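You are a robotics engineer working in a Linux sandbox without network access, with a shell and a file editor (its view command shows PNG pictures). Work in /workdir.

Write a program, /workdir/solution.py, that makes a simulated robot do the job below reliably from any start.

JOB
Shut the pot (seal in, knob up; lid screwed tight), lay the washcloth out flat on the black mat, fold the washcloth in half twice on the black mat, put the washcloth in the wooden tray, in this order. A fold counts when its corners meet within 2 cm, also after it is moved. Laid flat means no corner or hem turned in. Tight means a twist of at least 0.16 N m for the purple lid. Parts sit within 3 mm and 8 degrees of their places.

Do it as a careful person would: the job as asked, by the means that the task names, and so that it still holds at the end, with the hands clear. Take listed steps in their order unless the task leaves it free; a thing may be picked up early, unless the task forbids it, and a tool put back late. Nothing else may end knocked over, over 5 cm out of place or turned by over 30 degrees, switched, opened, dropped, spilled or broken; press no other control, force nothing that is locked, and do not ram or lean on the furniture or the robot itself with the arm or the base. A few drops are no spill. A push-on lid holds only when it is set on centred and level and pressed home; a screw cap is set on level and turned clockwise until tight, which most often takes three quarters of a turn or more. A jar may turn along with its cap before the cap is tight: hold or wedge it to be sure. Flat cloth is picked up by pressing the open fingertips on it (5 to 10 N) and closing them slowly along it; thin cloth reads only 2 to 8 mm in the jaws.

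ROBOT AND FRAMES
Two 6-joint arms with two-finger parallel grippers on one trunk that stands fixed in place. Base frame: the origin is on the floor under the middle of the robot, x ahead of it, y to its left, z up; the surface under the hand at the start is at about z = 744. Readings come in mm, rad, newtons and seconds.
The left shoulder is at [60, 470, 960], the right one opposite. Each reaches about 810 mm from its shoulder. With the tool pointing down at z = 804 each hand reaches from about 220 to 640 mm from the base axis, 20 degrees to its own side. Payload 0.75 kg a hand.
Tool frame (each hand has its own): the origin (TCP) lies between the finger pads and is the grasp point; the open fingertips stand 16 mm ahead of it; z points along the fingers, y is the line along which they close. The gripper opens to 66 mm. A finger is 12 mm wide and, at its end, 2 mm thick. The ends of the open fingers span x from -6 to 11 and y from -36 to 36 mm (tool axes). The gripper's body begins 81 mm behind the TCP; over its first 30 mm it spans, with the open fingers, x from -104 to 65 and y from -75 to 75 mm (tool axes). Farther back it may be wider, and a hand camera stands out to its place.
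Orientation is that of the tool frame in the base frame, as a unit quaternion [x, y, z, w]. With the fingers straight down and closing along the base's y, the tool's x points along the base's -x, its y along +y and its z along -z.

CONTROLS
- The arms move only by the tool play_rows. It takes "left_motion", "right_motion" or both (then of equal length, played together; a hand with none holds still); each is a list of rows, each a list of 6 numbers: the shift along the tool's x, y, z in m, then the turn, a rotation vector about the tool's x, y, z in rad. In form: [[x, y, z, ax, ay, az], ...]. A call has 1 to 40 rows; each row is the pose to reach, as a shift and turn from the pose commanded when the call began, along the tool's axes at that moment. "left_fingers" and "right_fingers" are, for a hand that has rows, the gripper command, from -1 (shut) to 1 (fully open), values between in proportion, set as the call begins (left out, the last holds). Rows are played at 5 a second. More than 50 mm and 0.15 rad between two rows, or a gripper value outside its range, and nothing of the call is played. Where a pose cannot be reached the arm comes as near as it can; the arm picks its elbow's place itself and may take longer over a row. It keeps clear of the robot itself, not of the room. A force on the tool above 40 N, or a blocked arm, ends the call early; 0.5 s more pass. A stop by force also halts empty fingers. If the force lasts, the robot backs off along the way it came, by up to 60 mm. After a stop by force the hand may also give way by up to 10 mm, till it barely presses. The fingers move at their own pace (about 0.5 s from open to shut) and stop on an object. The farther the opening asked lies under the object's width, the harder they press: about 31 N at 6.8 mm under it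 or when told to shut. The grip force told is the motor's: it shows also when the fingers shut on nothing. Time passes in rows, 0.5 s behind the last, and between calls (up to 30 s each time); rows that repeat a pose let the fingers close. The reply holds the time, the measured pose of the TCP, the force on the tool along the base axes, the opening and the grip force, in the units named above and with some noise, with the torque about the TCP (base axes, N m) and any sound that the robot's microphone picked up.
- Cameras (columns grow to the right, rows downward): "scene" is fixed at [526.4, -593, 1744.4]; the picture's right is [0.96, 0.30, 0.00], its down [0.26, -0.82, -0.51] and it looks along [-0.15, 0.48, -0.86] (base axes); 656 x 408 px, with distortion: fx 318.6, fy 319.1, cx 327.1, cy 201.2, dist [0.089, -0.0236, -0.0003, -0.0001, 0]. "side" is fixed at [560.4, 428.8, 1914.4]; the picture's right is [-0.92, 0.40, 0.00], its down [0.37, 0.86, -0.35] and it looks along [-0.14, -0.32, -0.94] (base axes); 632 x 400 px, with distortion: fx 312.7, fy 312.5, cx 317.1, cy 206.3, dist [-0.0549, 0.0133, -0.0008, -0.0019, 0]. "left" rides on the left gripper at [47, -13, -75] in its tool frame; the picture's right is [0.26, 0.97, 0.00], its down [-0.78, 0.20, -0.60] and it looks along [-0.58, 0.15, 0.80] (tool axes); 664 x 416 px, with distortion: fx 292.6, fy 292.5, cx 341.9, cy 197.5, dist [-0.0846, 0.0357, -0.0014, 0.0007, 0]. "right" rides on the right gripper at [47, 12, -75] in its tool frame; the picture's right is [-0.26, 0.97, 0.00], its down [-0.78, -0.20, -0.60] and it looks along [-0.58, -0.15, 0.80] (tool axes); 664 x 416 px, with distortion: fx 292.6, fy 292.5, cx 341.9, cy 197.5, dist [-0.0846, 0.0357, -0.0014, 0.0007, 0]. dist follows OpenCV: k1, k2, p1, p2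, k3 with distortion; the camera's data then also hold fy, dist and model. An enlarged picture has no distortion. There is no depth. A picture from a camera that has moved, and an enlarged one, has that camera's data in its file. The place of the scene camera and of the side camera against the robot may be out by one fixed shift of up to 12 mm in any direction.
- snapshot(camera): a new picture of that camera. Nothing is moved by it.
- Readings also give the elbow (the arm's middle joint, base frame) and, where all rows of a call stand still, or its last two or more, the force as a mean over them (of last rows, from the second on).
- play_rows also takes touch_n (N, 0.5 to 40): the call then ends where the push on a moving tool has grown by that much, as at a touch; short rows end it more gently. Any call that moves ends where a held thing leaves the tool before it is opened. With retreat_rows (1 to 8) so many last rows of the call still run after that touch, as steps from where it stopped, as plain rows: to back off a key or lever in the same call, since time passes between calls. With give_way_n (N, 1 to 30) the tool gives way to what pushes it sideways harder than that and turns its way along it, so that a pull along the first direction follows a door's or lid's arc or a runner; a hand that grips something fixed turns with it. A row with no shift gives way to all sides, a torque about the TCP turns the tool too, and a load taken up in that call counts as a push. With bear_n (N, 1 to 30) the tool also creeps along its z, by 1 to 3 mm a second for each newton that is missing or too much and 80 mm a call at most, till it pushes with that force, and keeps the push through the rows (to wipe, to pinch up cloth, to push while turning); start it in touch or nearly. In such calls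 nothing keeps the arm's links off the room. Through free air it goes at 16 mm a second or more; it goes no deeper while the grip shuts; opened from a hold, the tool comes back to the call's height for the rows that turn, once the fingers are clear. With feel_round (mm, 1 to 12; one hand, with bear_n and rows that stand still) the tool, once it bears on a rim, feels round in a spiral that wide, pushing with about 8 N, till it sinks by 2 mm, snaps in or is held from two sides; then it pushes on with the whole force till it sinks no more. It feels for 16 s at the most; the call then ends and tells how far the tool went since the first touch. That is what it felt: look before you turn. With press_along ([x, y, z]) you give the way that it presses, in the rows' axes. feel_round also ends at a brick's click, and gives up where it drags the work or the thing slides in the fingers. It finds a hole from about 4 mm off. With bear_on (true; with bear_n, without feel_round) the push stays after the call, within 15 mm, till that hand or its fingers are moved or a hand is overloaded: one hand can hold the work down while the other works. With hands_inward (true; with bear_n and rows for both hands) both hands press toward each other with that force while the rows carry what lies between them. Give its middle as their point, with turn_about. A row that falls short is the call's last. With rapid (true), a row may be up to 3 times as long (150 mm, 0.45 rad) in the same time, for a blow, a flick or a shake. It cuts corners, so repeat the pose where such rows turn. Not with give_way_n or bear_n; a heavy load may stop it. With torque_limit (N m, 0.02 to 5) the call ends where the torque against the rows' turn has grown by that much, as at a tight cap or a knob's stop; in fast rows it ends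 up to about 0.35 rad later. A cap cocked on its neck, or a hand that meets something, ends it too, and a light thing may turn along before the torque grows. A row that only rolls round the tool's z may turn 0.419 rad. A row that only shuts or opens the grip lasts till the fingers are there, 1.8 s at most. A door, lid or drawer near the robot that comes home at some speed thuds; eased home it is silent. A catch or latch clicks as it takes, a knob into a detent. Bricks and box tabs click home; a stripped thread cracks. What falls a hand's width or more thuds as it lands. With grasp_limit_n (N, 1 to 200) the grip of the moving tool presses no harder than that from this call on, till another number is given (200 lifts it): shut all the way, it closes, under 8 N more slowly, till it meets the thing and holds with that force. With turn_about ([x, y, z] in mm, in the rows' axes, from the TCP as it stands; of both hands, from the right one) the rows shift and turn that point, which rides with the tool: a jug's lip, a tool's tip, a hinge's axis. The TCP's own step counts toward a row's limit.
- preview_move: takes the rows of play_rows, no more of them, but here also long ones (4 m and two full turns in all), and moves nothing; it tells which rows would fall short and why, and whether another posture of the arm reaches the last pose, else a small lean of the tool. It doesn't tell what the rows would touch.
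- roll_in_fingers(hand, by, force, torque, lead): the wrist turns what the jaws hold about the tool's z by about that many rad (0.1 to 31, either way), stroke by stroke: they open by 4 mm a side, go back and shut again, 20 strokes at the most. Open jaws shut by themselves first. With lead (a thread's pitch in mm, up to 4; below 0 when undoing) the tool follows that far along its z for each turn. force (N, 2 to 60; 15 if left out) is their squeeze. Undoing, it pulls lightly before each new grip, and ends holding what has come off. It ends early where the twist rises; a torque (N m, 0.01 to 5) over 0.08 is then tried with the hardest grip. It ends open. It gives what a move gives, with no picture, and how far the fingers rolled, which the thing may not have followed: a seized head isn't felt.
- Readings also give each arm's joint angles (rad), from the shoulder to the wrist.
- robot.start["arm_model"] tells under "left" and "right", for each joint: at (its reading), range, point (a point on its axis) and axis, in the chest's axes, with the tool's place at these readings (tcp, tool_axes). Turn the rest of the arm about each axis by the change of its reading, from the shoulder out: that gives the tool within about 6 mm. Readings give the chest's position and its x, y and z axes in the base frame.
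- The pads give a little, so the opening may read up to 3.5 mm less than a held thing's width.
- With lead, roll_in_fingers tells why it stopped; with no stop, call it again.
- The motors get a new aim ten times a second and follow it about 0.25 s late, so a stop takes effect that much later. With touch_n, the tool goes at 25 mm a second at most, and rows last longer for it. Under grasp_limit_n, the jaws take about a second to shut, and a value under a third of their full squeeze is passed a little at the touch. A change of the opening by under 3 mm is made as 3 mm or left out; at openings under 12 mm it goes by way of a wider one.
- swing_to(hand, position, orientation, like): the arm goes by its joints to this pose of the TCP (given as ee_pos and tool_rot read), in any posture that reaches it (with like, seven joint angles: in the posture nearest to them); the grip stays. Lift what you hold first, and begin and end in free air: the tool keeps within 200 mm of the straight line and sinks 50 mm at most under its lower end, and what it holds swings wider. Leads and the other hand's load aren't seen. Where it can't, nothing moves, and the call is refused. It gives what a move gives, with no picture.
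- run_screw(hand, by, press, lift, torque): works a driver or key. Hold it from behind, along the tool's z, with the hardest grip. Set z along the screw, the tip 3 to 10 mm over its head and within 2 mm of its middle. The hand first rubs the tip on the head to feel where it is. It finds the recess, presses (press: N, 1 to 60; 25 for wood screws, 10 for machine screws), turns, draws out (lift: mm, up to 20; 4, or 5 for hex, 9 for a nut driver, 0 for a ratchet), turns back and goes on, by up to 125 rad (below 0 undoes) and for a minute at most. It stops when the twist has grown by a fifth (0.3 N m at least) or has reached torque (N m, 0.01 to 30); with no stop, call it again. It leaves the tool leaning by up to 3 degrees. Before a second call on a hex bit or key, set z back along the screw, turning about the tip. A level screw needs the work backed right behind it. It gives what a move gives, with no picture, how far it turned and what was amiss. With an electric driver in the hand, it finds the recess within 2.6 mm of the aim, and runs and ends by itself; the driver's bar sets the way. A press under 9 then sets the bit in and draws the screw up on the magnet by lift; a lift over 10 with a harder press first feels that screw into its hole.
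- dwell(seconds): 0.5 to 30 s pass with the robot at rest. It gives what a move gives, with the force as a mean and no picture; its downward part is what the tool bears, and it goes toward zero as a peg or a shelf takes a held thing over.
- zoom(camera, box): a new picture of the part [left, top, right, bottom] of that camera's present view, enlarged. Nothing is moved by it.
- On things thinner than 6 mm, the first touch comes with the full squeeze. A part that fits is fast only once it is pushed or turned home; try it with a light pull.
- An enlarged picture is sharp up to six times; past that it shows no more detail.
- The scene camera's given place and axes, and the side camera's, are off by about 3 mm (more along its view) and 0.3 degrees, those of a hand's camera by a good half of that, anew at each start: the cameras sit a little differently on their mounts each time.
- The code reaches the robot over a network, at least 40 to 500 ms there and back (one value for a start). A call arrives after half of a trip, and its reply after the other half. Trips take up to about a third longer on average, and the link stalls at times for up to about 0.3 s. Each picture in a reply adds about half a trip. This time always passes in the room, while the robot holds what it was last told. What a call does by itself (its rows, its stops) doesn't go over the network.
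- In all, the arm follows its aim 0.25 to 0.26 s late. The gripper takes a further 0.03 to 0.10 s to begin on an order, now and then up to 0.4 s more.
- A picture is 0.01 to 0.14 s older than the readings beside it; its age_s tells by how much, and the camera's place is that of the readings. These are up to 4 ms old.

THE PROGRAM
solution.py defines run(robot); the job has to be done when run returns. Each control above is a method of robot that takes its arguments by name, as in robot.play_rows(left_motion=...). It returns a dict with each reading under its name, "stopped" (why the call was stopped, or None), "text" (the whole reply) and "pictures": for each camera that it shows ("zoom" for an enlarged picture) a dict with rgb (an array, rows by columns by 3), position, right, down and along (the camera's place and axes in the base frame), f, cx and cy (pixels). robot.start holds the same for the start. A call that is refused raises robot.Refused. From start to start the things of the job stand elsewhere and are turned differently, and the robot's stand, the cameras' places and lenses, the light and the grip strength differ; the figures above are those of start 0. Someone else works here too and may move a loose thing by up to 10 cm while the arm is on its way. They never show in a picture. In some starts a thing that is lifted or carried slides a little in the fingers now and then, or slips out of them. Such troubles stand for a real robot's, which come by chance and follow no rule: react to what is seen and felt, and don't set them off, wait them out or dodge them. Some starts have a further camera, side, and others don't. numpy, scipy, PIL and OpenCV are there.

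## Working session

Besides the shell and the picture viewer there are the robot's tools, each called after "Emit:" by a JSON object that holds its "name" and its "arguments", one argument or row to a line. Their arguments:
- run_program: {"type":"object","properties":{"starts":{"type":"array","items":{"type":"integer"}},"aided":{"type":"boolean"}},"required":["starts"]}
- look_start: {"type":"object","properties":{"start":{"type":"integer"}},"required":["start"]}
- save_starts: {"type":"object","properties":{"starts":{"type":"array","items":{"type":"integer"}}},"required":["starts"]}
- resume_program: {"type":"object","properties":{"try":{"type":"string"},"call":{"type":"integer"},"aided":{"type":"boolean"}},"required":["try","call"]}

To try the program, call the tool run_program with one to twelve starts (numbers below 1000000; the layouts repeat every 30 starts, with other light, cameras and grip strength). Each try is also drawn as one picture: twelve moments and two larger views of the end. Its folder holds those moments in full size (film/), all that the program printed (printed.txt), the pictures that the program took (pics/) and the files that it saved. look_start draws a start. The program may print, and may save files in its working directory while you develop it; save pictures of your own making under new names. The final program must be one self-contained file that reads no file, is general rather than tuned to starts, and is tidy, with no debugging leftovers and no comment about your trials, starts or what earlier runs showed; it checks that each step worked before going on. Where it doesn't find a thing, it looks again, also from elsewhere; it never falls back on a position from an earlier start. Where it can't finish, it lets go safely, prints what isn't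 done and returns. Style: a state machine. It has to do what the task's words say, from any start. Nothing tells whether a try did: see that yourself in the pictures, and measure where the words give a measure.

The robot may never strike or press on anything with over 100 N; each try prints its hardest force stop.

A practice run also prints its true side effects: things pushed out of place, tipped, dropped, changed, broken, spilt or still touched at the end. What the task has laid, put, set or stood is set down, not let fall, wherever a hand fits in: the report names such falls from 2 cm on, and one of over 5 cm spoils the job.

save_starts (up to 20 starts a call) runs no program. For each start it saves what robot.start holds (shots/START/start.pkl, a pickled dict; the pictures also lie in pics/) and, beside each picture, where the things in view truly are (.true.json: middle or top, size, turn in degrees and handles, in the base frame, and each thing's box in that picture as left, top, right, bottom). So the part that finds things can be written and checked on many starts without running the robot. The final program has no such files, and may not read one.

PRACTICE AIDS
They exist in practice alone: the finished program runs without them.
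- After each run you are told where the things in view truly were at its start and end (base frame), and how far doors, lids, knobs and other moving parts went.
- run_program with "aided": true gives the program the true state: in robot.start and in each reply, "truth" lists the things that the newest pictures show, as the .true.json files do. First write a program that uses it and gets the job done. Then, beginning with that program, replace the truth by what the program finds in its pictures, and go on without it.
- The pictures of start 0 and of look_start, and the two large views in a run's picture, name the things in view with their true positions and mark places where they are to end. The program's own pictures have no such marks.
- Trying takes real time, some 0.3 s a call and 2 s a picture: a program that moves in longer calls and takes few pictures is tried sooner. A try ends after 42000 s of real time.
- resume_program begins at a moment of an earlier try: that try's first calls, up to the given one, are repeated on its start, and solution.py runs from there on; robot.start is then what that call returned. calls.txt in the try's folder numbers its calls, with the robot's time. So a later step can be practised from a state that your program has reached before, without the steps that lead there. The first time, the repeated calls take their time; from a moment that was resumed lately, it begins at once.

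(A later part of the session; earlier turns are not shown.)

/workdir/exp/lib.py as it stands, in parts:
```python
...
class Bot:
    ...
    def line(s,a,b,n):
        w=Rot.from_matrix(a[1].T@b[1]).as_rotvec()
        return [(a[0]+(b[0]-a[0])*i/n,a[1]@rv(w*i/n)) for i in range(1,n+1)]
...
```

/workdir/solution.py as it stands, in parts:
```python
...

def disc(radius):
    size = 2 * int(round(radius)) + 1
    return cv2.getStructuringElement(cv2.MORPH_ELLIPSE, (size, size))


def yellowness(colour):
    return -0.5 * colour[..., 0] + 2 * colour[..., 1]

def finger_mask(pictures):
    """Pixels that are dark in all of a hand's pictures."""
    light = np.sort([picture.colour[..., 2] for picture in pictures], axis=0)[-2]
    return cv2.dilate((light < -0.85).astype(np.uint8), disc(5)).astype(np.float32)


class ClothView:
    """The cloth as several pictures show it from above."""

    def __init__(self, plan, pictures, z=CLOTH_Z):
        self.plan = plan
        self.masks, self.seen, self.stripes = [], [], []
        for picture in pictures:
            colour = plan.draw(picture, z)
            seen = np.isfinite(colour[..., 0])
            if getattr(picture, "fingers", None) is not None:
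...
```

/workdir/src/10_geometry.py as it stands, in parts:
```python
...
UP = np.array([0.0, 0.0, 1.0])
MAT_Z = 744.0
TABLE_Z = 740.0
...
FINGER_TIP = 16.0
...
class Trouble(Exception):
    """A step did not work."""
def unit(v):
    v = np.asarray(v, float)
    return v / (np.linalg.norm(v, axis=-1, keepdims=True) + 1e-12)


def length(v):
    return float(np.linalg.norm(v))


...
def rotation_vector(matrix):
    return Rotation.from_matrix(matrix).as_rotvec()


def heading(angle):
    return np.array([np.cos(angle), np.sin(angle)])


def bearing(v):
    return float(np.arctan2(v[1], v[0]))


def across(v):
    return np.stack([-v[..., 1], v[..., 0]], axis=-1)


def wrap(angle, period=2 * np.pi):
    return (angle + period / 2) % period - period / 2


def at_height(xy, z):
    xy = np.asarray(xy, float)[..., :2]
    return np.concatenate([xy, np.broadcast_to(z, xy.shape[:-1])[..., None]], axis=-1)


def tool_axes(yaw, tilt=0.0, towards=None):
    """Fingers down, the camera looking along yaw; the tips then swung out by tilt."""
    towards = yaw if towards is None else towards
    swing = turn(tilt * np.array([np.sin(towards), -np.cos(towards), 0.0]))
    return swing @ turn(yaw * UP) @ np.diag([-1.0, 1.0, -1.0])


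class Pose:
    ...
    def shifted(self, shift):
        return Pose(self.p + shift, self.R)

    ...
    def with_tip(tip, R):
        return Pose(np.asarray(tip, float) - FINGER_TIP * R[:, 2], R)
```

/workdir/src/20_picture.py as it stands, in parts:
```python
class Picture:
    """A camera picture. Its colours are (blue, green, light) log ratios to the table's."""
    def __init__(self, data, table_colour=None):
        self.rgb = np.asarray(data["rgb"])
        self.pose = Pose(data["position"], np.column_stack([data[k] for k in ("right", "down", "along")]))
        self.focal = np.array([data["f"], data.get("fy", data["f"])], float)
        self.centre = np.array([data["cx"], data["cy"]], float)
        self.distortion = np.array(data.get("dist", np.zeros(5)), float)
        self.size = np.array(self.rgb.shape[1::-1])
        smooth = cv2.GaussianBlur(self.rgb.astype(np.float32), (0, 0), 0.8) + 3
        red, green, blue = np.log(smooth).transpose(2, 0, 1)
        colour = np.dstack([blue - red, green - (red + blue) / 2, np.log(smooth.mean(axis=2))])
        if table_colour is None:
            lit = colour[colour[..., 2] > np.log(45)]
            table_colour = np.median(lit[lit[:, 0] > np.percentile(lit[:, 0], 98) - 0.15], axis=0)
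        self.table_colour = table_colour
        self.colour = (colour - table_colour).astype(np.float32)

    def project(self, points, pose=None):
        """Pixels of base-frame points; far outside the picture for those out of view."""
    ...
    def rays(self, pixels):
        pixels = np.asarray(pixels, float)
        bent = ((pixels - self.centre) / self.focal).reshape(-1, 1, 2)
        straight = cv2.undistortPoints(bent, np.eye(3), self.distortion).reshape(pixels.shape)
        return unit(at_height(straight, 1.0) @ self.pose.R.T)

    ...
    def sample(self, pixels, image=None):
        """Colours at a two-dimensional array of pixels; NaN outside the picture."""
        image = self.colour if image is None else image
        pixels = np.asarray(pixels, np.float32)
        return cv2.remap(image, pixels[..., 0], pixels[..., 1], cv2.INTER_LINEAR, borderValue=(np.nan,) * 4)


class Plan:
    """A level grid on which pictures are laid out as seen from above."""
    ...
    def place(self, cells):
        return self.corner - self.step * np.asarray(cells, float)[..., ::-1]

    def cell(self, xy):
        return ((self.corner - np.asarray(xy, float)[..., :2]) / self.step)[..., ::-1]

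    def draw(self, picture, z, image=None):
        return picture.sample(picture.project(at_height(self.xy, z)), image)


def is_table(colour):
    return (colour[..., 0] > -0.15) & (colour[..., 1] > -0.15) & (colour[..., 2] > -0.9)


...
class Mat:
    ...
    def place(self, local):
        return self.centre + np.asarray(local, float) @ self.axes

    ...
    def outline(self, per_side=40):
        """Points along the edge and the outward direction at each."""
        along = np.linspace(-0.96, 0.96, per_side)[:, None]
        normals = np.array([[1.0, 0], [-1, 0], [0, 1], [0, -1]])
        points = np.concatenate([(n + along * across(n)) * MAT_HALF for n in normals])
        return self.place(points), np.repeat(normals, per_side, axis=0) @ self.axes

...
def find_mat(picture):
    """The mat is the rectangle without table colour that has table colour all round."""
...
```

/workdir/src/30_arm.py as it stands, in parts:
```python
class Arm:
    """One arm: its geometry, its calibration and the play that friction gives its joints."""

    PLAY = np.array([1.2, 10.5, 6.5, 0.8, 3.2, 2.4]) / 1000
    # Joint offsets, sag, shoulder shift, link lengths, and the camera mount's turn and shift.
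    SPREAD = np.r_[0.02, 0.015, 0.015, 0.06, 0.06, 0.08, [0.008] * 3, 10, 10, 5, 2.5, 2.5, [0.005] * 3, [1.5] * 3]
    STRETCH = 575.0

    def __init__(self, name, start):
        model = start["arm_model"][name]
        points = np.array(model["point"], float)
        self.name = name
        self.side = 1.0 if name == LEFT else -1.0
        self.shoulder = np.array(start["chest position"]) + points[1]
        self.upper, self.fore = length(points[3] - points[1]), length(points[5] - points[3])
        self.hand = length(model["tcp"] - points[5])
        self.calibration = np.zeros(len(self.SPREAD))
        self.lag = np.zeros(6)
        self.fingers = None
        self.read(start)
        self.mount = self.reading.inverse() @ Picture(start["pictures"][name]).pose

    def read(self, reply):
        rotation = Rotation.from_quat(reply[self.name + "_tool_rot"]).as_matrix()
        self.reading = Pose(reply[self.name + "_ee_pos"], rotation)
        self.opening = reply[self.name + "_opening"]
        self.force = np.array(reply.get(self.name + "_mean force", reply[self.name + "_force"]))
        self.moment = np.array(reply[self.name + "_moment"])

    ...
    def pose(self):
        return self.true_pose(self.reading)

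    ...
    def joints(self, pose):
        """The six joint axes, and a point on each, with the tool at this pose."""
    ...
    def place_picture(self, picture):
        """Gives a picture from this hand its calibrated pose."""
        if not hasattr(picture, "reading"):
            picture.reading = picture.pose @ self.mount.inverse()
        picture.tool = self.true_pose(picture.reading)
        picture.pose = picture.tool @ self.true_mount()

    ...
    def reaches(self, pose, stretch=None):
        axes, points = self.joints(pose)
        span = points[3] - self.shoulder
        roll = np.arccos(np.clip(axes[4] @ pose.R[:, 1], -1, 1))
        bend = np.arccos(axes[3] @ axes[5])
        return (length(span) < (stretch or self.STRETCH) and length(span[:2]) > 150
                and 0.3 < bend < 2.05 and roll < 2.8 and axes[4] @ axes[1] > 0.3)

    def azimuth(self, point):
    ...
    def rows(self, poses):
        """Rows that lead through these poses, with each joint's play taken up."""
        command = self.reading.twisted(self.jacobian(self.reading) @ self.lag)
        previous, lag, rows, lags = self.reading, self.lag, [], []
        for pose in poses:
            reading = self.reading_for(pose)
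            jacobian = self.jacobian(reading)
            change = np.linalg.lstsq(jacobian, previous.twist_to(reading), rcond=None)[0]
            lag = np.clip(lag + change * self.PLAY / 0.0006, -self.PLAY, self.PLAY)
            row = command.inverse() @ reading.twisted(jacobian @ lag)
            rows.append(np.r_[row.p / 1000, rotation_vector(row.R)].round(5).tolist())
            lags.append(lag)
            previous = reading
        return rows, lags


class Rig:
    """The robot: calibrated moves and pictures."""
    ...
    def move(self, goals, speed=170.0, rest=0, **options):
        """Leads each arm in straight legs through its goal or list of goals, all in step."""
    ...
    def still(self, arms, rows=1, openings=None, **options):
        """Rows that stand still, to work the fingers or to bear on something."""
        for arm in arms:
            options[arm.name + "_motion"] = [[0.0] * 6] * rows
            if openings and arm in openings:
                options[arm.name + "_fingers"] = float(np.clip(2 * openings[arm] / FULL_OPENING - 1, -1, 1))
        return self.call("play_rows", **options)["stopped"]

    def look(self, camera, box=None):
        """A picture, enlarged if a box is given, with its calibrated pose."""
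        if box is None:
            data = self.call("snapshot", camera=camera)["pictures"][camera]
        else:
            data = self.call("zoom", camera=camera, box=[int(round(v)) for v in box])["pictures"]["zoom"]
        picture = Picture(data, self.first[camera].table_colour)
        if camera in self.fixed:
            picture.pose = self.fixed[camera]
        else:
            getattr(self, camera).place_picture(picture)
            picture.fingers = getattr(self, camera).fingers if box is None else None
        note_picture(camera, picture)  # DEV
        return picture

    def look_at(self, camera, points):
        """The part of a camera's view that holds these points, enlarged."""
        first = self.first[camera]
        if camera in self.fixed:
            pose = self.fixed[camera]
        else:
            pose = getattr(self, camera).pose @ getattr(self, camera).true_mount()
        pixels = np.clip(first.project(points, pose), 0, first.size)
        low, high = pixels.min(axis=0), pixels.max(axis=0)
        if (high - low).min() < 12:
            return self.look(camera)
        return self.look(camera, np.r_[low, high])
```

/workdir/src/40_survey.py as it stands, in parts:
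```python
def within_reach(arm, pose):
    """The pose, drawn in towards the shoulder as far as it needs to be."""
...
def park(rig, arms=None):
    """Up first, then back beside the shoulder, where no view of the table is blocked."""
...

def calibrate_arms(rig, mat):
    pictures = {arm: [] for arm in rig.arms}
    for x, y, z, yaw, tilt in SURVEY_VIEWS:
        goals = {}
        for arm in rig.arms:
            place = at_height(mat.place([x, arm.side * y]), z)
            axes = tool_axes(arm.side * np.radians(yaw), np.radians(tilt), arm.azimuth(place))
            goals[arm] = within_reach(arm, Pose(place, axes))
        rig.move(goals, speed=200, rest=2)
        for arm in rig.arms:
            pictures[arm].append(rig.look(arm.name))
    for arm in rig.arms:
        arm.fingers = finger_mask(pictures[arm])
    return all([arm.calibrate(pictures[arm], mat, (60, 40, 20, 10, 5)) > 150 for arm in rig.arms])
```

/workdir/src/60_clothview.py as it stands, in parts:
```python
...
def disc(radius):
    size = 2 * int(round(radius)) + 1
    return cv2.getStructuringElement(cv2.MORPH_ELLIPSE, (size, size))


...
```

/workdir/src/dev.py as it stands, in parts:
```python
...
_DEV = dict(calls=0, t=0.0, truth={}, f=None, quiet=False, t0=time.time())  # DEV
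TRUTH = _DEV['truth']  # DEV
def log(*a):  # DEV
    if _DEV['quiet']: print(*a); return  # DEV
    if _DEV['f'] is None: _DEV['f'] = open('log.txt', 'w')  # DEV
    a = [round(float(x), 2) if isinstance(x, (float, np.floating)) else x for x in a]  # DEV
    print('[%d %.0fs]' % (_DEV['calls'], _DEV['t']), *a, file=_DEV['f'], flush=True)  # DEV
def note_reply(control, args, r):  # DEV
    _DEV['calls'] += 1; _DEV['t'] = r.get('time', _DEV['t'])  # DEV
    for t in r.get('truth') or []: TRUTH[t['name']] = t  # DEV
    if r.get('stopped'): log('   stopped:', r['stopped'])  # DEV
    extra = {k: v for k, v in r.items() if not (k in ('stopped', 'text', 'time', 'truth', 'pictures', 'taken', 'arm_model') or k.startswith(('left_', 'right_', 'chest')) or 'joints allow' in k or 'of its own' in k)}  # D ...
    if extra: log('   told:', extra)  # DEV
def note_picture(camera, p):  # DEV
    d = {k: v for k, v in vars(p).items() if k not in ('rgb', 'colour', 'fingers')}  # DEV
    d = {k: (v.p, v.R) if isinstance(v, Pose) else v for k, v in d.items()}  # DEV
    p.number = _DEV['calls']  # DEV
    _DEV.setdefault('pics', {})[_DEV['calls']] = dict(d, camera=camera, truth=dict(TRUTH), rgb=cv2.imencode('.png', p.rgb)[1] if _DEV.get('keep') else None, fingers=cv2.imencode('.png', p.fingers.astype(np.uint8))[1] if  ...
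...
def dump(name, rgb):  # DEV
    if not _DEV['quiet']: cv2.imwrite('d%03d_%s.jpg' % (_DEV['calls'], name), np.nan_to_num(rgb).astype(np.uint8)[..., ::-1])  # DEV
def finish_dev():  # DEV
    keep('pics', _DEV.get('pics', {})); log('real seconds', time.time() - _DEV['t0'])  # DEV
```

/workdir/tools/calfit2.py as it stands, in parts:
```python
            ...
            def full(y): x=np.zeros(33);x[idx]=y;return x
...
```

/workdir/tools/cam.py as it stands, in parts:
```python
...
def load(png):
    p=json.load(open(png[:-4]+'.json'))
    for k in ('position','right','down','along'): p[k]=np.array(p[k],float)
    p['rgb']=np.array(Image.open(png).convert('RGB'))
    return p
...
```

```bash
cd /workdir && cat > tools/off.py <<'E'
# offline access to the solution's code
import glob, pickle, numpy as np
src=''.join(open(f).read() for f in ['/workdir/src/10_geometry.py','/workdir/src/dev.py']+sorted(glob.glob('/workdir/src/[2-8]*.py')))
exec(compile(src,'sol','exec'))
_DEV['quiet']=True
def start(s): return pickle.load(open(f'/workdir/shots/{s}/start.pkl','rb'))
def runpics(d):
    out={}
    for n,r in pickle.load(open(d+'/pics.pkl','rb')).items():
        if r['rgb'] is None: continue
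        p=Picture(dict(rgb=cv2.imdecode(r['rgb'],1),position=r['pose'][0],right=r['pose'][1][:,0],down=r['pose'][1][:,1],along=r['pose'][1][:,2],f=r['focal'][0],fy=r['focal'][1],cx=r['centre'][0],cy=r['centre'][1],dist=r['distortion']),r['table_colour'])
        p.camera=r['camera']; p.truth=r['truth']; p.number=n
        if r.get('tool'): p.tool=Pose(*r['tool'])
        if r.get('hidden') is not None: p.hidden=cv2.imdecode(r['hidden'],0).astype(np.float32)
        out[n]=p
    return out
E
cat > /tmp/t.py <<'E'
import sys; sys.path.insert(0,'/workdir/tools')
from off import *
for s in range(50):
    p=Picture(start(s)['pictures']['scene']); m=find_mat(p)
    plan=Plan(m.centre,[500,900],4); t=is_table(plan.draw(p,TABLE_Z)).astype(np.uint8)
    t=cv2.morphologyEx(t,cv2.MORPH_OPEN,disc(2))
    n,lab,st,_=cv2.connectedComponentsWithStats(t); big=np.isin(lab,[i for i in range(1,n) if st[i,4]*16>15000])
    xy=plan.xy[big]-m.centre
    print(s,p.pose.p.round(),np.percentile(xy,[0.3,99.7],axis=0).T.ravel())
E
python3 /tmp/t.py
```

```text
0 [ 526. -593. 1744.] [-236.  304. -628.  612.]
1 [ 695. -735. 1672.] [-240.  304. -632.  624.]
2 [ 426. -529. 1786.] [-240.   304.  -604.   624.9]
3 [  599. -1141.  1627.] [-240.  304. -608.  628.]
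4 [ 696. -766. 1568.] [-240.  304. -632.  616.]
5 [  728. -1543.  1864.] [-236.  300. -632.  608.]
6 [-209.  308. 1690.] [-244.  304. -640.  588.]
7 [ 628. -824. 1476.] [-240.  304. -628.  632.]
8 [-276.  243. 1707.] [-212.  304. -628.  624.]
9 [ 556. -826. 1409.] [-236.  300. -580.  624.]
10 [ 566. -908. 1510.] [-236.  300. -624.  620.]
11 [ 305. -850. 1512.] [-236.  304. -616.  620.]
12 [ 621. -906. 1421.] [-240.  304. -636.  628.]
13 [ 442. -819. 1519.] [-236.  300. -620.  608.]
14 [-319.  318. 1580.] [-248.   300.  -636.   566.8]
15 [ 632. -826. 1454.] [-236.  304. -628.  612.]
16 [ 175. -863. 1461.] [-244.  300. -636.  624.]
17 [-316.  289. 1512.] [-252.  296. -636.  624.]
18 [  564. -1852.  2109.] [-236.8  296.  -620.   616. ]
19 [ 654. -869. 2043.] [-236.  304. -632.  616.]
20 [ 510. -732. 1568.] [-236.  300. -628.  608.]
21 [-357.  315. 1518.] [-244.  300. -636.  628.]
22 [-383.  344. 1523.] [-236.  296. -632.  592.]
23 [ 520. -564. 1732.] [-240.  304. -636.  624.]
24 [ 420. -845. 1966.] [-236.  300. -636.  624.]
25 [ 660. -869. 1457.] [-236.  300. -632.  616.]
26 [ 721. -597. 1791.] [-240.  300. -628.  612.]
27 [-308.  328. 1556.] [-252.  292. -620.  620.]
28 [ 674. -680. 1624.] [-240.  304. -636.  624.]
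29 [  467. -1048.  1815.] [-240.  304. -600.  624.]
30 [ 570. -812. 1492.] [-240.  304. -636.  624.]
31 [ 699. -718. 1687.] [-240.  300. -632.  624.]
32 [ 570. -645. 1672.] [-236.  300. -624.  604.]
33 [ 733. -705. 1594.] [-240.  300. -628.  616.]
34 [-324.  318. 1551.] [-260.  304. -636.  620.]
35 [  299. -1110.  1791.] [-240.  300. -632.  620.]
36 [ 671. -709. 1628.] [-240.  304. -632.  620.]
37 [ 575. -800. 1526.] [-240.  300. -608.  624.]
38 [ 611.  166. 1940.] [-240.  304. -632.  628.]
39 [ 595. -507. 1753.] [-240.  304. -624.  628.]
40 [ 691. -770. 1651.] [-244.  304. -636.  624.]
41 [ 550. -792. 1570.] [-240.  304. -632.  620.]
42 [  487. -1132.  1740.] [-240.  300. -600.  616.]
43 [ 544. -640. 1706.] [-240.  304. -632.  624.]
44 [ 621. -780. 1482.] [-240.  304. -636.  612.]
45 [  520. -1113.  1684.] [-240.  304. -596.  628.]
46 [  342. -1216.  1612.] [-240.  300. -632.  612.]
47 [ 610. -817. 1471.] [-236.  304. -632.  620.]
48 [ 464. -851. 1929.] [-236.  300. -596.  624.]
49 [ 343. -944. 1464.] [-240.  304. -636.  624.]
```

```bash
cd /workdir && python3 - <<'E'
import re
p='src/30_arm.py'; s=open(p).read()
s=s.replace("""    STRETCH = 575.0
""","""    STRETCH = 575.0
    BODY = np.array([[x, y, z] for x, y in ((-104, -35), (-104, 35), (65, -40), (65, 40), (0, -75), (0, 75))
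                     for z in (-81, -140)], float)
""")
s=s.replace("""        self.fingers = None
""","""        self.fingers = None
        self.walls = np.full(2, np.inf)
""")
s=s.replace("""        return (length(span) < (stretch or self.STRETCH) and length(span[:2]) > 150
                and 0.3 < bend < 2.05 and roll < 2.8 and axes[4] @ axes[1] > 0.3)
""","""        body = pose.p + self.BODY @ pose.R.T
        return (length(span) < (stretch or self.STRETCH) and length(span[:2]) > 150
                and 0.3 < bend < 2.05 and roll < 2.8 and axes[4] @ axes[1] > 0.3
                and (body[:, :2] < self.walls - 10).all() and body[:, 2].min() > MAT_Z + 15)

    def balls(self):
        \"\"\"Centres and radii of balls that fill the arm as it stands.\"\"\"
        pose = self.pose
        points = self.joints(pose)[1]
        chain = [(points[1], 70), (points[2], 65), (points[3], 60), (pose.p - 120 * pose.R[:, 2], 105),
                 (pose.p - 45 * pose.R[:, 2], 55), (pose.tip, 8 + self.opening / 2)]
        return [(a + (b - a) * t, r + (s - r) * t)
                for (a, r), (b, s) in zip(chain, chain[1:]) for t in np.linspace(0, 1, 8)]
""")
s=s.replace("""        previous, lag, rows, lags = self.reading, self.lag, [], []
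""","""        previous, lag, rows, lags = self.reading, self.lag, [np.zeros(6)], []
""")
s=s.replace("""            rows.append(np.r_[row.p / 1000, rotation_vector(row.R)].round(5).tolist())
            lags.append(lag)
            previous = reading
        return rows, lags
""","""            step = np.r_[row.p / 1000, rotation_vector(row.R)] - rows[-1]
            rows.append(rows[-1] + step / max(1, length(step[:3]) / 0.049, length(step[3:]) / 0.147))
            lags.append(lag)
            previous = reading
        return np.round(rows[1:], 5).tolist(), lags
""")
s=s.replace("""            getattr(self, camera).place_picture(picture)
            picture.fingers = getattr(self, camera).fingers if box is None else None
        note_picture""","""            getattr(self, camera).place_picture(picture)
        self.mark_hidden(camera, picture)
        note_picture""")
s=s.replace("""    def look_at(self""","""    def mark_hidden(self, camera, picture):
        \"\"\"Marks the pixels in which the robot itself shows.\"\"\"
        picture.hidden = np.zeros(picture.rgb.shape[:2], np.float32)
        for arm in self.arms:
            if arm.name != camera:
                for centre, radius in arm.balls():
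                    depth = (centre - picture.pose.p) @ picture.pose.R[:, 2]
                    if depth > radius:
                        pixel = picture.project(centre).astype(int).tolist()
                        cv2.circle(picture.hidden, pixel, int(picture.focal[0] * radius / depth), 1.0, -1)
            elif arm.fingers is not None:
                pixels = np.indices(picture.size).T
                whole = self.first[camera].project(picture.pose.p + picture.rays(pixels), picture.pose)
                picture.hidden = np.fmax(picture.hidden, picture.sample(whole, arm.fingers))

    def look_at(self""")
open(p,'w').write(s)
p='src/20_picture.py'; s=open(p).read()
s=s.replace("""        self.colour = (colour - table_colour).astype(np.float32)
""","""        self.colour = (colour - table_colour).astype(np.float32)
        self.hidden = np.zeros(self.rgb.shape[:2], np.float32)
""")
s+='''def table_ends(pictures, mat):
    """How far the table goes ahead and to the left; walls may stand there."""
    plan = Plan(mat.centre, [500, 900], 4)
    points = []
    for picture in pictures:
        table = cv2.morphologyEx(is_table(plan.draw(picture, TABLE_Z)).astype(np.uint8), cv2.MORPH_OPEN, disc(2))
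        labels, statistics = cv2.connectedComponentsWithStats(table)[1:3]
        points.append(plan.xy[(labels > 0) & (statistics[labels, cv2.CC_STAT_AREA] * plan.step ** 2 > 15000)])
    return np.percentile(np.concatenate(points), 99.8, axis=0)


'''
s=s.replace("def is_table(colour):",'''def disc(radius):
    size = 2 * int(round(radius)) + 1
    return cv2.getStructuringElement(cv2.MORPH_ELLIPSE, (size, size))


def is_table(colour):''')
open(p,'w').write(s)
p='src/40_survey.py'; s=open(p).read()
s=s.replace("def calibrate_arms(",'''def finger_mask(pictures):
    """Pixels that are dark in all of a hand's pictures."""
    light = np.sort([picture.colour[..., 2] for picture in pictures], axis=0)[-2]
    return cv2.dilate((light < -0.85).astype(np.uint8), disc(5)).astype(np.float32)


def calibrate_arms(''')
open(p,'w').write(s)
p='src/dev.py'; s=open(p).read()
s=s.replace("('rgb', 'colour', 'fingers')","('rgb', 'colour', 'hidden')")
s=re.sub(r"fingers=cv2.imencode.*?else None\)","hidden=cv2.imencode('.png', (p.hidden > .5).astype(np.uint8))[1] if _DEV.get('keep') else None)",s)
s+='''def checkpoint(name, thing):  # DEV
    import copyreg  # DEV
    class P(pickle.Pickler):  # DEV
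        def persistent_id(self, o):  # DEV
            if o is _DEV.get('robot'): return 'robot'  # DEV
            if isinstance(o, type) and globals().get(o.__name__) is o and o.__module__ == Pose.__module__: return o.__name__  # DEV
    P(open('ck_%s.pkl' % name, 'wb')).dump((thing, _DEV['calls'], dict(TRUTH))); log('checkpoint', name)  # DEV
def restore(path):  # DEV
    class U(pickle.Unpickler):  # DEV
        def persistent_load(self, i): return _DEV.get('robot') if i == 'robot' else globals()[i]  # DEV
    thing, _DEV['calls'], t = U(open(path, 'rb')).load(); TRUTH.update(t)  # DEV
    return thing  # DEV
'''
open(p,'w').write(s)
E
cat > src/60_clothview.py <<'E'
CLOTH_SIDE = 300.0
CLOTH_Z = MAT_Z + 1.5
FIRST_STRIPE, STRIPE_PITCH = 30.0, 60.0


def yellowness(colour):
    return -0.5 * colour[..., 0] + 2 * colour[..., 1]


def cloth_masks(colour, step):
    """Where a plan shows cloth, and where it shows the cloth's white stripes."""
    yellow = cv2.morphologyEx((yellowness(colour) > 0.62).astype(np.uint8), cv2.MORPH_OPEN, disc(2 / step))
    white = (colour[..., 2] > -0.05) & (colour[..., 0] < -0.2) & (cv2.dilate(yellow, disc(10 / step)) > 0)
    cloth = cv2.morphologyEx(yellow | white, cv2.MORPH_CLOSE, disc(7 / step))
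    return cv2.morphologyEx(cloth, cv2.MORPH_OPEN, disc(2 / step)) > 0, (cloth > 0) & (yellow == 0)


def fit_line(points):
    """A point on the line, its direction from the first point to the last, and the largest miss."""
    middle = points.mean(axis=0)
    direction = np.linalg.svd(points - middle)[2][0]
    direction = direction * np.sign(direction @ (points[-1] - points[0]) + 1e-9)
    return middle, direction, np.abs((points - middle) @ across(direction)).max()


def crossing(a, along_a, b, along_b):
    return a + along_a * ((b - a) @ across(along_b)) / (along_a @ across(along_b) + 1e-9)


class Corner:
    """A sharp bend of the cloth's outline. Its score tells how much it is like a flat corner of the hem."""

    def __init__(self, view, index):
        lines = [fit_line(view.along(index, way * np.arange(8, 41, 2))) for way in (1, -1)]
        self.index = index
        self.legs = np.array([line[1] for line in lines])
        self.angle = np.arccos(np.clip(self.legs[0] @ self.legs[1], -1, 1))
        self.inward = unit(self.legs.sum(axis=0))
        self.place = crossing(*lines[0][:2], *lines[1][:2])
        if length(self.place - view.outline[index]) > 10:
            self.place = view.outline[index]
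        self.hems = [view.straight_run(index, way) for way in (1, -1)]
        square = abs(self.angle - np.pi / 2) < 0.3 and max(line[2] for line in lines) < 3.5
        self.score = max(self.pattern(view, *legs) for legs in (self.legs, self.legs[::-1])) if square else 0.0

    def pattern(self, view, along, other):
        """The share of a stripe along one hem that is white, less the share of white beside it."""
        def white(offsets):
            places = self.place + np.arange(6, 43, 4)[:, None, None] * along + np.array(offsets)[:, None] * other
            return view.at(view.stripes, places).mean()

        return max(white(stripe + np.array([-2, 0, 2])) - 2 * white(stripe + np.array([-21, -17, -13, 13, 17]))
                   for stripe in FIRST_STRIPE + np.array([-3, 0, 3]))


class ClothView:
    """The cloth as several pictures show it from above."""

    def __init__(self, plan, pictures, z=CLOTH_Z):
        self.plan = plan
        seen = np.array([plan.draw(picture, z, picture.hidden) < 0.5 for picture in pictures])
        masks, stripes = np.swapaxes([cloth_masks(plan.draw(picture, z), plan.step) for picture in pictures], 0, 1)
        self.stripes = ((stripes & seen).sum(axis=0) / np.maximum(seen.sum(axis=0), 1)).astype(np.float32)
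        self.unseen = cv2.dilate((~seen.any(axis=0)).astype(np.float32), disc(4 / plan.step))
        mask = (masks & seen).any(axis=0) & (masks | ~seen).all(axis=0)
        contours = cv2.findContours(mask.astype(np.uint8), cv2.RETR_EXTERNAL, cv2.CHAIN_APPROX_NONE)[0]
        contour = max(contours, key=cv2.contourArea, default=None)
        self.area = 0.0 if contour is None else cv2.contourArea(contour) * plan.step ** 2
        self.found = self.area > 1200
        if self.found:
            self.mask = cv2.drawContours(np.zeros(plan.shape, np.uint8), [contour], -1, 1, -1) > 0
            self.middle = plan.xy[self.mask].mean(axis=0)
            self.trace(plan.place(contour[:, 0]))
            self.corners = [Corner(self, index) for index in self.bends()]
        dump_view(self, pictures, seen, z)  # DEV

    def trace(self, points):
        """The outline, a point every 2 mm, anticlockwise."""
        if (across(points - self.middle) * (np.roll(points, -1, axis=0) - points)).sum() < 0:
            points = points[::-1]
        points = np.mean([np.roll(points, k, axis=0) for k in range(-1, 2)], axis=0)
        run = np.r_[0, np.cumsum(np.linalg.norm(np.diff(points, axis=0, append=points[:1]), axis=1))]
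        marks = np.arange(0, run[-1], 2.0)
        self.outline = np.column_stack([np.interp(marks, run[:-1], c, period=run[-1]) for c in points.T])
        self.clear = self.at(self.unseen, self.outline[None])[0] < 0.5

    def at(self, image, places):
        cells = self.plan.cell(places).astype(np.float32)
        return cv2.remap(image, cells[..., 0], cells[..., 1], cv2.INTER_LINEAR, borderMode=cv2.BORDER_REPLICATE)

    def along(self, index, distance):
        return self.outline[(index + np.round(np.asarray(distance) / 2).astype(int)) % len(self.outline)]

    def bends(self):
        """Where the outline is in clear view and turns outwards most sharply."""
        ahead = unit(np.roll(self.outline, -10, axis=0) - self.outline)
        behind = unit(self.outline - np.roll(self.outline, 10, axis=0))
        bend = np.arctan2((across(behind) * ahead).sum(axis=1), (behind * ahead).sum(axis=1))
        near = range(-10, 11)
        sharpest = bend >= np.max([np.roll(bend, k) for k in near], axis=0)
        return np.flatnonzero(sharpest & (bend > 0.8) & np.all([np.roll(self.clear, k) for k in near], axis=0))

    def straight_run(self, index, way):
        """How far the outline runs on from a corner without a kink."""
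        for distance in range(24, int(CLOTH_SIDE), 6):
            first, last = (self.along(index, way * np.array([start, start + 16])) for start in (8, distance))
            if (unit(first[1] - first[0]) @ unit(last[1] - last[0]) < 0.9
                    or not self.clear[(index + way * (distance + 16) // 2) % len(self.clear)]):
                break
        return distance + 6

    @property
    def true_corners(self):
        return [corner for corner in self.corners if corner.score > 0.5] if self.found else []


E
cat >> src/dev.py <<'E'
def dump_view(v, pictures, seen, z):  # DEV
    plan = v.plan; ims = [np.nan_to_num(plan.draw(p, z, p.rgb.astype(np.float32))) * (0.4 + 0.6 * s[..., None]) for p, s in zip(pictures, seen)]  # DEV
    ims = [np.ascontiguousarray(i.astype(np.uint8)) for i in ims]  # DEV
    if v.found:  # DEV
        for im in ims:  # DEV
            cv2.polylines(im, [plan.cell(v.outline).round().astype(np.int32)], True, (255, 0, 0), 1)  # DEV
            for c in v.corners:  # DEV
                q = plan.cell(c.place).astype(int).tolist(); cv2.circle(im, q, 4, (0, 255, 0) if c.score > .5 else (255, 0, 255), 1)  # DEV
                cv2.putText(im, '%.1f' % c.score, (q[0] + 5, q[1]), 0, .35, (255, 255, 255))  # DEV
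        x = plan.cell(v.outline); a = np.maximum(x.min(0).astype(int) - 30, 0); b = x.max(0).astype(int) + 30  # DEV
        ims = [i[a[1]:b[1], a[0]:b[0]] for i in ims]  # DEV
        log('view area %.2f' % (v.area / 90000), [(c.place.round().astype(int).tolist(), int(np.degrees(c.angle)), round(float(c.score), 1), c.hems) for c in v.corners])  # DEV
    v.image = np.hstack(ims); dump('view', v.image)  # DEV
E
cat > src/65_clothmoves.py <<'E'
def carry_pose(arm, tip, yaw, least_tilt=0.0):
    """Fingertips at tip, swung out from the shoulder no more than reach demands; drawn in if need be."""
    tip = np.array(tip, float)
    for _ in range(40):
        for tilt in np.arange(least_tilt, 1.6, 0.03):
            pose = Pose.with_tip(tip, tool_axes(yaw, tilt, arm.azimuth(tip)))
            if arm.reaches(pose, arm.STRETCH - 5):
                pose.yaw = yaw
                return pose
        tip = tip - 8 * at_height(heading(arm.azimuth(tip)), 0.0)
    raise Trouble(f"the {arm.name} hand cannot carry the cloth there")


def pinch_pose(arm, tip, yaw, freedom=0.0):
    """Both fingertips level at tip, closing across yaw give or take freedom; None if out of reach."""
    best, best_cost = None, np.inf
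    azimuth = arm.azimuth(tip)
    for change in np.arange(-freedom, freedom + 0.01, 0.1) if freedom else [0.0]:
        turned = azimuth + wrap(yaw + change - azimuth, np.pi)
        for tilt in np.arange(0.0, 0.85, 0.04):
            pose = Pose.with_tip(tip, tool_axes(turned, tilt))
            if arm.reaches(pose):
                cost = 2 * tilt ** 2 + change ** 2
                if cost < best_cost:
                    best, best_cost = pose, cost
                    best.yaw = turned
                break
    return best


def watch_pose(arm, target, distance=540.0):
    """The camera sees target between the open fingers, from as steeply above as it can."""
    target = at_height(target, MAT_Z)
    azimuth = arm.azimuth(target)
    sight = unit([0, 0, FINGER_TIP] - arm.mount.p)
    side = unit(np.cross(sight, np.cross([0, 1, 0], sight)))
    for slant in np.arange(0.2, 1.3, 0.04):
        aimed = tool_axes(azimuth, slant)
        axes = aimed @ np.array([np.cross(side, sight), side, sight])
        pose = Pose(target - distance * aimed[:, 2] - axes @ arm.mount.p, axes)
        if arm.reaches(pose, arm.STRETCH - 15):
            break
    return pose


E
cat > exp/base.py <<'E'
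def begin(robot):
    _DEV['robot']=robot; _DEV['keep']=True
    rig=Rig(robot); note_reply('start',{},robot.start); _DEV['calls']=0
    mat=find_mat(rig.first['scene']); calibrate_arms(rig,mat); park(rig)
    for a in rig.arms: a.walls=mat.centre+[300,630]
    rig.off=np.r_[mat.centre-TRUTH['black mat']['top'][:2],0] if TRUTH else np.zeros(3)
    return rig,mat
def resume(robot,name):
    _DEV['robot']=robot; _DEV['keep']=True
    import glob
    for f in sorted(glob.glob('/workdir/runs/*/ck_%s.pkl'%name))[::-1]:
        rig,*rest=restore(f)
        if abs(rig.reply['time']-robot.start['time'])<0.02 and length(np.array(rig.reply['left_ee_pos'])-robot.start['left_ee_pos'])<1:
            log('resumed',f); return (rig,*rest)
    raise Trouble('no checkpoint')
def corners(rig): return np.array(TRUTH['washcloth']['own_corners'])+rig.off
def logcloth(rig):
    if TRUTH: log('cloth',corners(rig).round(0).astype(int).tolist(),'open',TRUTH['washcloth']['lies_open'],'top',TRUTH['washcloth']['top_z'])
def st(tag,*arms):
    for a in arms: log(tag,a.name,'tip',a.pose.tip,'F',a.force,'open',a.opening)
def see(rig,centre,half=230,zs=(744,),cams=('scene',),name='see'):
    box=np.array([[centre[0]+a*half,centre[1]+b*half,z] for a in(-1,1) for b in(-1,1) for z in zs])
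    P=[rig.look_at(c,box) for c in cams]
    dump(name,np.hstack([p.rgb for p in P])); logcloth(rig)
    return P
def watch(rig,arms,target,half=(280,320),distance=540):
    rig.move({a:[within_reach(a,Pose(at_height(a.pose.p,max(a.pose.p[2],860)),a.pose.R)),watch_pose(a,target,distance)] for a in arms},speed=200,rest=2,openings={a:66 for a in arms})
    P=[rig.look(a.name) for a in arms]; logcloth(rig)
    return ClothView(Plan(target,half,1.5),P)
def pinch(rig,goals,opening=44,force=6):
    rig.move({a:[within_reach(a,P.shifted([0,0,90])),P.shifted([0,0,20]),P.shifted([0,0,8])] for a,P in goals.items()},openings={a:opening for a in goals})
    for a in goals:
        d=(a.pose.R.T@-UP).tolist(); log('goal',goals[a].tip,'yaw',np.degrees(goals[a].yaw),'tilt',np.degrees(np.arccos(-goals[a].R[2,2])))
        rig.still([a],5,bear_n=force,press_along=d); st('bear',a)
        rig.still([a],3,{a:0},bear_n=force,press_along=d,grasp_limit_n=30); st('shut',a)
        a.yaw=goals[a].yaw
def lead(rig,tracks,speed=150,**kw):
    goals={}
    for a,tr in tracks.items():
        goals[a]=[]; t0,y0=a.pose.tip,a.yaw
        for tip,yaw in tr:
            for i in range(1,5): goals[a].append(carry_pose(a,t0+(tip-t0)*i/4,y0+(yaw-y0)*i/4))
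            t0,y0=np.array(tip),yaw
        a.yaw=y0
    return rig.move(goals,speed=speed,**kw)
def release(rig,arms,w=40):
    rig.still(arms,2,{a:w for a in arms})
def run(robot):
    try: main(robot)
    except Exception: log(traceback.format_exc()); print('EXC')
    finally: finish_dev()
E
cat > exp/c3.py <<'E'
def trail(rig,mat,a,over):
    """hang, then lay towards own side"""
    x=-110
    E=mat.place([x+30,a.side*185]); S=mat.place([x-10,-a.side*185])
    t=a.pose.tip; y=a.azimuth(at_height(mat.place([x,0]),0))
    lead(rig,{a:[(t+[0,0,60],a.yaw),(at_height(over,MAT_Z+400),a.yaw),(at_height(S,MAT_Z+430),y)]},speed=180,rest=4)
    lead(rig,{a:[(at_height(S+.9*(E-S),MAT_Z+70),y),(at_height(E,MAT_Z+20),y)]},speed=150,rest=1); st('trailed',a)
def hem_point(v):
    c=[(min(h,130),c,w) for c in v.true_corners for h,w in zip(c.hems,(1,-1))]
    if not c: return None
    h,c,w=max(c,key=lambda t:t[0]); d=min(h-8,110); log('hem',h)
    if h<60: return None
    t=unit(v.along(c.index,w*d)-v.along(c.index,w*(d-25))); return v.along(c.index,w*d)+w*8*across(t),bearing(t)
def main(robot):
    rig,mat=begin(robot); L,R=rig.arms
    c=np.array(TRUTH['washcloth']['centre'])+rig.off
    yc=np.clip(0,mat.centre[1]-45,mat.centre[1]+45)
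    for attempt in range(3):
        v=watch(rig,[L] if attempt==0 else [L,R],c[:2]); park(rig,[R])
        h=hem_point(v); P=h and pinch_pose(L,at_height(h[0],745),h[1],1.2)
        if P is None:
            i=int(np.argmax(v.outline@unit([-0.3,-1]))); p=v.outline[i]; d=unit(v.middle-p); P=pinch_pose(L,at_height(p+15*d,748),bearing(d),1.5)
        pinch(rig,{L:P},opening=40)
        trail(rig,mat,L,v.middle); head=L.pose.tip; c=mat.centre
        v=watch(rig,[R],mat.place([-110,-80]))
        A=max(v.corners,key=lambda c:length(c.place-head[:2])); W=length(A.place-head[:2]); log('tail',A.place,W,A.score)
        if W>405: release(rig,[L]); continue
        pinch(rig,{R:pinch_pose(R,at_height(A.place+20*A.inward,745),bearing(A.inward),.8)},opening=34)
        W=length(L.pose.tip-R.pose.tip)-5; log('W',W)
        def both(x,z,W): return {a:np.array([mat.centre[0]+x,yc+a.side*W/2,MAT_Z+z]) for a in rig.arms}
        def spun():
            d=wrap(np.pi/2-bearing(L.pose.tip-R.pose.tip)); return {a:a.yaw+d for a in rig.arms}
        Y=spun(); T=[both(-170,290,W),both(50,60,W),both(80,20,W)]
        lead(rig,{a:[(T[0][a],Y[a])] for a in rig.arms},rest=4); see(rig,mat.place([-170,0]),200,(760,1050))
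        lead(rig,{a:[(T[1][a],Y[a]),(T[2][a],Y[a])] for a in rig.arms},rest=1)
        release(rig,[L]); v=watch(rig,[L],mat.place([-60,0]))
        D=[k for k in v.true_corners if abs(length(k.place-R.pose.tip[:2])-285)<40]
        if not D: release(rig,[R]); continue
        D=min(D,key=lambda k:k.place[0])
        pinch(rig,{L:pinch_pose(L,at_height(D.place+20*D.inward,745),bearing(D.inward),.8)},opening=34)
        W=268; Y=spun(); log('yaws',np.degrees(list(Y.values())))
        T=[both(-50,200,W),both(110,320,W),both(100,270,W),both(-130,45,W),both(-180,8,W)]
        lead(rig,{a:[(T[0][a],Y[a]),(T[1][a],Y[a])] for a in rig.arms},rest=4); see(rig,mat.place([100,0]),200,(760,1050))
        lead(rig,{a:[(t[a],Y[a]) for t in T[2:]] for a in rig.arms},rest=1)
        release(rig,rig.arms); v=watch(rig,[L,R],mat.place([-50,0]))
        checkpoint('flat',(rig,mat))
        break
E
./mk exp/base.py exp/c3.py
```

```text
(no output)
```

Emit:
{"name": "run_program", "arguments": {
  "starts": [0,3,5,8,9,14,23,12],
  "aided": true
}}

```text
start 0: the program ran to its end; ended at 194 s after 81 calls; force stops 0; side effects: none; picture: runs/009_start0/film.png
truly, at the start (base frame, mm): body butter pot middle [329.0, 371.0, 766.0], turned -95.0 degrees; white seal middle [410.0, 619.0, 746.0], turned 43.0 degrees; purple lid middle [315.0, 464.0, 750.0], turned -130.0 degrees; washcloth middle [557.0, 480.0, 757.0], its own corners [[566.0, 472.0, 741.0], [602.0, 387.0, 741.0], [498.0, 544.0, 741.0], [534.0, 624.0, 746.0]], 30% lying open; black mat top [490.0, 50.0, 744.0], turned -90.0 degrees; cloth tray top [495.0, -363.0, 746.0], turned -90.0 degrees
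truly, at the end (base frame, mm): body butter pot middle [329.0, 371.0, 766.0], turned -95.0 degrees; white seal middle [410.0, 619.0, 746.0], turned 43.0 degrees; purple lid middle [315.0, 464.0, 750.0], turned -130.0 degrees; washcloth middle [506.0, 50.0, 753.0], its own corners [[483.0, 124.0, 780.0], [464.0, 52.0, 745.0], [581.0, -99.0, 745.0], [404.0, 79.0, 745.0]], 42% lying open; black mat top [490.0, 50.0, 744.0], turned -90.0 degrees; cloth tray top [495.0, -363.0, 746.0], turned -90.0 degrees; wooden tray middle [495.0, -363.0, 754.0], turned -90.0 degrees

start 3: the program ran to its end; ended at 48 s after 29 calls; force stops 0; side effects: none; picture: runs/009_start3/film.png
truly, at the start (base frame, mm): body butter pot middle [446.0, 355.0, 766.0], turned 69.0 degrees; white seal middle [415.0, 537.0, 746.0], turned -52.0 degrees; purple lid middle [506.0, 480.0, 751.0], turned 1.0 degrees; washcloth middle [615.0, 383.0, 757.0], its own corners [[627.0, 353.0, 745.0], [673.0, 286.0, 741.0], [544.0, 415.0, 745.0], [616.0, 527.0, 743.0]], 33% lying open; black mat top [590.0, 0.0, 744.0], turned -90.0 degrees; cloth tray top [541.0, -382.0, 746.0], turned -90.0 degrees
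truly, at the end (base frame, mm): body butter pot middle [446.0, 355.0, 766.0], turned 69.0 degrees; white seal middle [415.0, 537.0, 746.0], turned -52.0 degrees; purple lid middle [508.0, 475.0, 750.0], turned 4.0 degrees; washcloth middle [616.0, 383.0, 757.0], its own corners [[627.0, 353.0, 745.0], [673.0, 286.0, 741.0], [543.0, 415.0, 745.0], [616.0, 527.0, 743.0]], 33% lying open; black mat top [590.0, 0.0, 744.0], turned -90.0 degrees; cloth tray top [541.0, -382.0, 746.0], turned -90.0 degrees
EXC

start 5: the program ran to its end; ended at 88 s after 43 calls; force stops 0; side effects: none; picture: runs/009_start5/film.png
truly, at the start (base frame, mm): body butter pot middle [383.0, 323.0, 766.0], turned -111.0 degrees; white seal middle [490.0, 378.0, 746.0], turned 61.0 degrees; purple lid middle [498.0, 569.0, 750.0], turned 11.0 degrees; washcloth middle [660.0, 394.0, 758.0], its own corners [[692.0, 398.0, 742.0], [716.0, 312.0, 741.0], [614.0, 452.0, 741.0], [624.0, 522.0, 741.0]], 30% lying open; black mat top [590.0, 50.0, 744.0], turned -90.0 degrees; cloth tray top [661.0, -351.0, 746.0], turned -107.0 degrees
truly, at the end (base frame, mm): body butter pot middle [383.0, 323.0, 766.0], turned -111.0 degrees; white seal middle [490.0, 378.0, 746.0], turned 61.0 degrees; purple lid middle [498.0, 569.0, 750.0], turned 11.0 degrees; washcloth middle [622.0, 27.0, 758.0], its own corners [[643.0, -24.0, 747.0], [667.0, 83.0, 745.0], [609.0, -27.0, 780.0], [669.0, -100.0, 746.0]], 26% lying open; black mat top [590.0, 50.0, 744.0], turned -90.0 degrees; cloth tray top [661.0, -351.0, 746.0], turned -107.0 degrees
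EXC

start 8: the program ran to its end; ended at 204 s after 90 calls; force stops 0; side effects: none; picture: runs/009_start8/film.png
truly, at the start (base frame, mm): body butter pot middle [383.0, 267.0, 766.0], turned -100.0 degrees; white seal middle [280.0, 385.0, 746.0], turned -117.0 degrees; purple lid middle [347.0, 530.0, 750.0], turned -71.0 degrees; washcloth middle [474.0, 392.0, 758.0], its own corners [[512.0, 395.0, 743.0], [551.0, 297.0, 748.0], [422.0, 443.0, 741.0], [424.0, 530.0, 748.0]], 29% lying open; black mat top [440.0, 0.0, 744.0], turned -90.0 degrees; cloth tray top [482.0, -371.0, 746.0], turned -93.0 degrees
truly, at the end (base frame, mm): body butter pot middle [383.0, 267.0, 766.0], turned -100.0 degrees; white seal middle [280.0, 385.0, 746.0], turned -117.0 degrees; purple lid middle [347.0, 530.0, 750.0], turned -71.0 degrees; washcloth middle [429.0, 134.0, 756.0], its own corners [[492.0, 137.0, 757.0], [513.0, 227.0, 741.0], [254.0, 124.0, 752.0], [348.0, 123.0, 745.0]], 35% lying open; black mat top [440.0, 0.0, 744.0], turned -90.0 degrees; cloth tray top [482.0, -371.0, 746.0], turned -93.0 degrees

start 9: the program ran to its end; ended at 91 s after 43 calls; force stops 0; side effects: none; picture: runs/009_start9/film.png
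truly, at the start (base frame, mm): body butter pot middle [306.0, 319.0, 766.0], turned -93.0 degrees; white seal middle [394.0, 351.0, 746.0], turned 6.0 degrees; purple lid middle [368.0, 487.0, 750.0], turned 169.0 degrees; washcloth middle [550.0, 413.0, 762.0], its own corners [[563.0, 410.0, 741.0], [593.0, 322.0, 746.0], [496.0, 465.0, 741.0], [568.0, 547.0, 744.0]], 24% lying open; black mat top [490.0, 50.0, 744.0], turned -90.0 degrees; cloth tray top [534.0, -301.0, 746.0], turned -90.0 degrees
truly, at the end (base frame, mm): body butter pot middle [306.0, 319.0, 766.0], turned -93.0 degrees; white seal middle [394.0, 351.0, 746.0], turned 6.0 degrees; purple lid middle [368.0, 487.0, 750.0], turned 169.0 degrees; washcloth middle [526.0, 32.0, 759.0], its own corners [[450.0, 13.0, 751.0], [594.0, 108.0, 745.0], [477.0, 42.0, 750.0], [573.0, -107.0, 746.0]], 25% lying open; black mat top [490.0, 50.0, 744.0], turned -90.0 degrees; cloth tray top [534.0, -301.0, 746.0], turned -90.0 degrees; wooden tray middle [534.0, -301.0, 754.0], turned -90.0 degrees
EXC

start 14: the program ran to its end; ended at 118 s after 64 calls; force stops 1, the hardest at 40 N; side effects: none; picture: runs/009_start14/film.png
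truly, at the start (base frame, mm): body butter pot middle [339.0, 327.0, 766.0], turned -68.0 degrees; white seal middle [357.0, 444.0, 746.0], turned 83.0 degrees; purple lid middle [335.0, 545.0, 750.0], turned -18.0 degrees; washcloth middle [546.0, 432.0, 762.0], its own corners [[562.0, 430.0, 741.0], [601.0, 344.0, 741.0], [467.0, 466.0, 741.0], [480.0, 557.0, 742.0]], 26% lying open; black mat top [490.0, 50.0, 744.0], turned -90.0 degrees; cloth tray top [463.0, -355.0, 746.0], turned -90.0 degrees; wooden tray middle [463.0, -355.0, 754.0], turned -90.0 degrees
truly, at the end (base frame, mm): body butter pot middle [339.0, 327.0, 766.0], turned -68.0 degrees; white seal middle [357.0, 444.0, 746.0], turned 83.0 degrees; purple lid middle [335.0, 545.0, 750.0], turned -18.0 degrees; washcloth middle [504.0, 24.0, 753.0], its own corners [[549.0, -149.0, 745.0], [432.0, 28.0, 758.0], [539.0, 206.0, 771.0], [393.0, 8.0, 745.0]], 48% lying open; black mat top [490.0, 50.0, 744.0], turned -90.0 degrees; cloth tray top [463.0, -355.0, 746.0], turned -90.0 degrees; wooden tray middle [463.0, -355.0, 754.0], turned -90.0 degrees
EXC

start 23: the program ran to its end; ended at 194 s after 81 calls; force stops 0; side effects: none; picture: runs/009_start23/film.png
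truly, at the start (base frame, mm): body butter pot middle [316.0, 413.0, 766.0], turned -118.0 degrees; white seal middle [238.0, 442.0, 746.0], turned -86.0 degrees; purple lid middle [277.0, 526.0, 750.0], turned -117.0 degrees; washcloth middle [508.0, 464.0, 760.0], its own corners [[530.0, 458.0, 741.0], [565.0, 387.0, 741.0], [420.0, 462.0, 742.0], [456.0, 606.0, 743.0]], 32% lying open; black mat top [440.0, 100.0, 744.0], turned -90.0 degrees; cloth tray top [457.0, -309.0, 746.0], turned -98.0 degrees; wooden tray middle [457.0, -309.0, 754.0], turned -98.0 degrees
truly, at the end (base frame, mm): body butter pot middle [316.0, 413.0, 766.0], turned -118.0 degrees; white seal middle [238.0, 442.0, 746.0], turned -86.0 degrees; purple lid middle [277.0, 526.0, 750.0], turned -117.0 degrees; washcloth middle [406.0, 122.0, 760.0], its own corners [[437.0, 233.0, 746.0], [434.0, 228.0, 750.0], [386.0, 37.0, 745.0], [295.0, 1.0, 745.0]], 33% lying open; black mat top [440.0, 100.0, 744.0], turned -90.0 degrees; cloth tray top [457.0, -309.0, 746.0], turned -98.0 degrees; wooden tray middle [457.0, -309.0, 754.0], turned -98.0 degrees

start 12: the program ran to its end; ended at 170 s after 81 calls; force stops 0; side effects: none; picture: runs/009_start12/film.png
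truly, at the start (base frame, mm): body butter pot middle [391.0, 278.0, 766.0], turned 90.0 degrees; white seal middle [386.0, 436.0, 746.0], turned -82.0 degrees; purple lid middle [470.0, 508.0, 750.0], turned -61.0 degrees; washcloth middle [575.0, 326.0, 755.0], its own corners [[622.0, 331.0, 745.0], [620.0, 248.0, 741.0], [535.0, 310.0, 741.0], [547.0, 486.0, 742.0]], 36% lying open; black mat top [540.0, 0.0, 744.0], turned -90.0 degrees; cloth tray top [584.0, -380.0, 746.0], turned -85.0 degrees
truly, at the end (base frame, mm): body butter pot middle [391.0, 278.0, 766.0], turned 90.0 degrees; white seal middle [386.0, 436.0, 746.0], turned -82.0 degrees; purple lid middle [470.0, 508.0, 750.0], turned -61.0 degrees; washcloth middle [549.0, 30.0, 754.0], its own corners [[639.0, -124.0, 754.0], [448.0, 20.0, 747.0], [639.0, 41.0, 747.0], [589.0, 14.0, 761.0]], 41% lying open; black mat top [540.0, 0.0, 744.0], turned -90.0 degrees; cloth tray top [584.0, -380.0, 746.0], turned -85.0 degrees; wooden tray middle [584.0, -380.0, 754.0], turned -85.0 degrees
```

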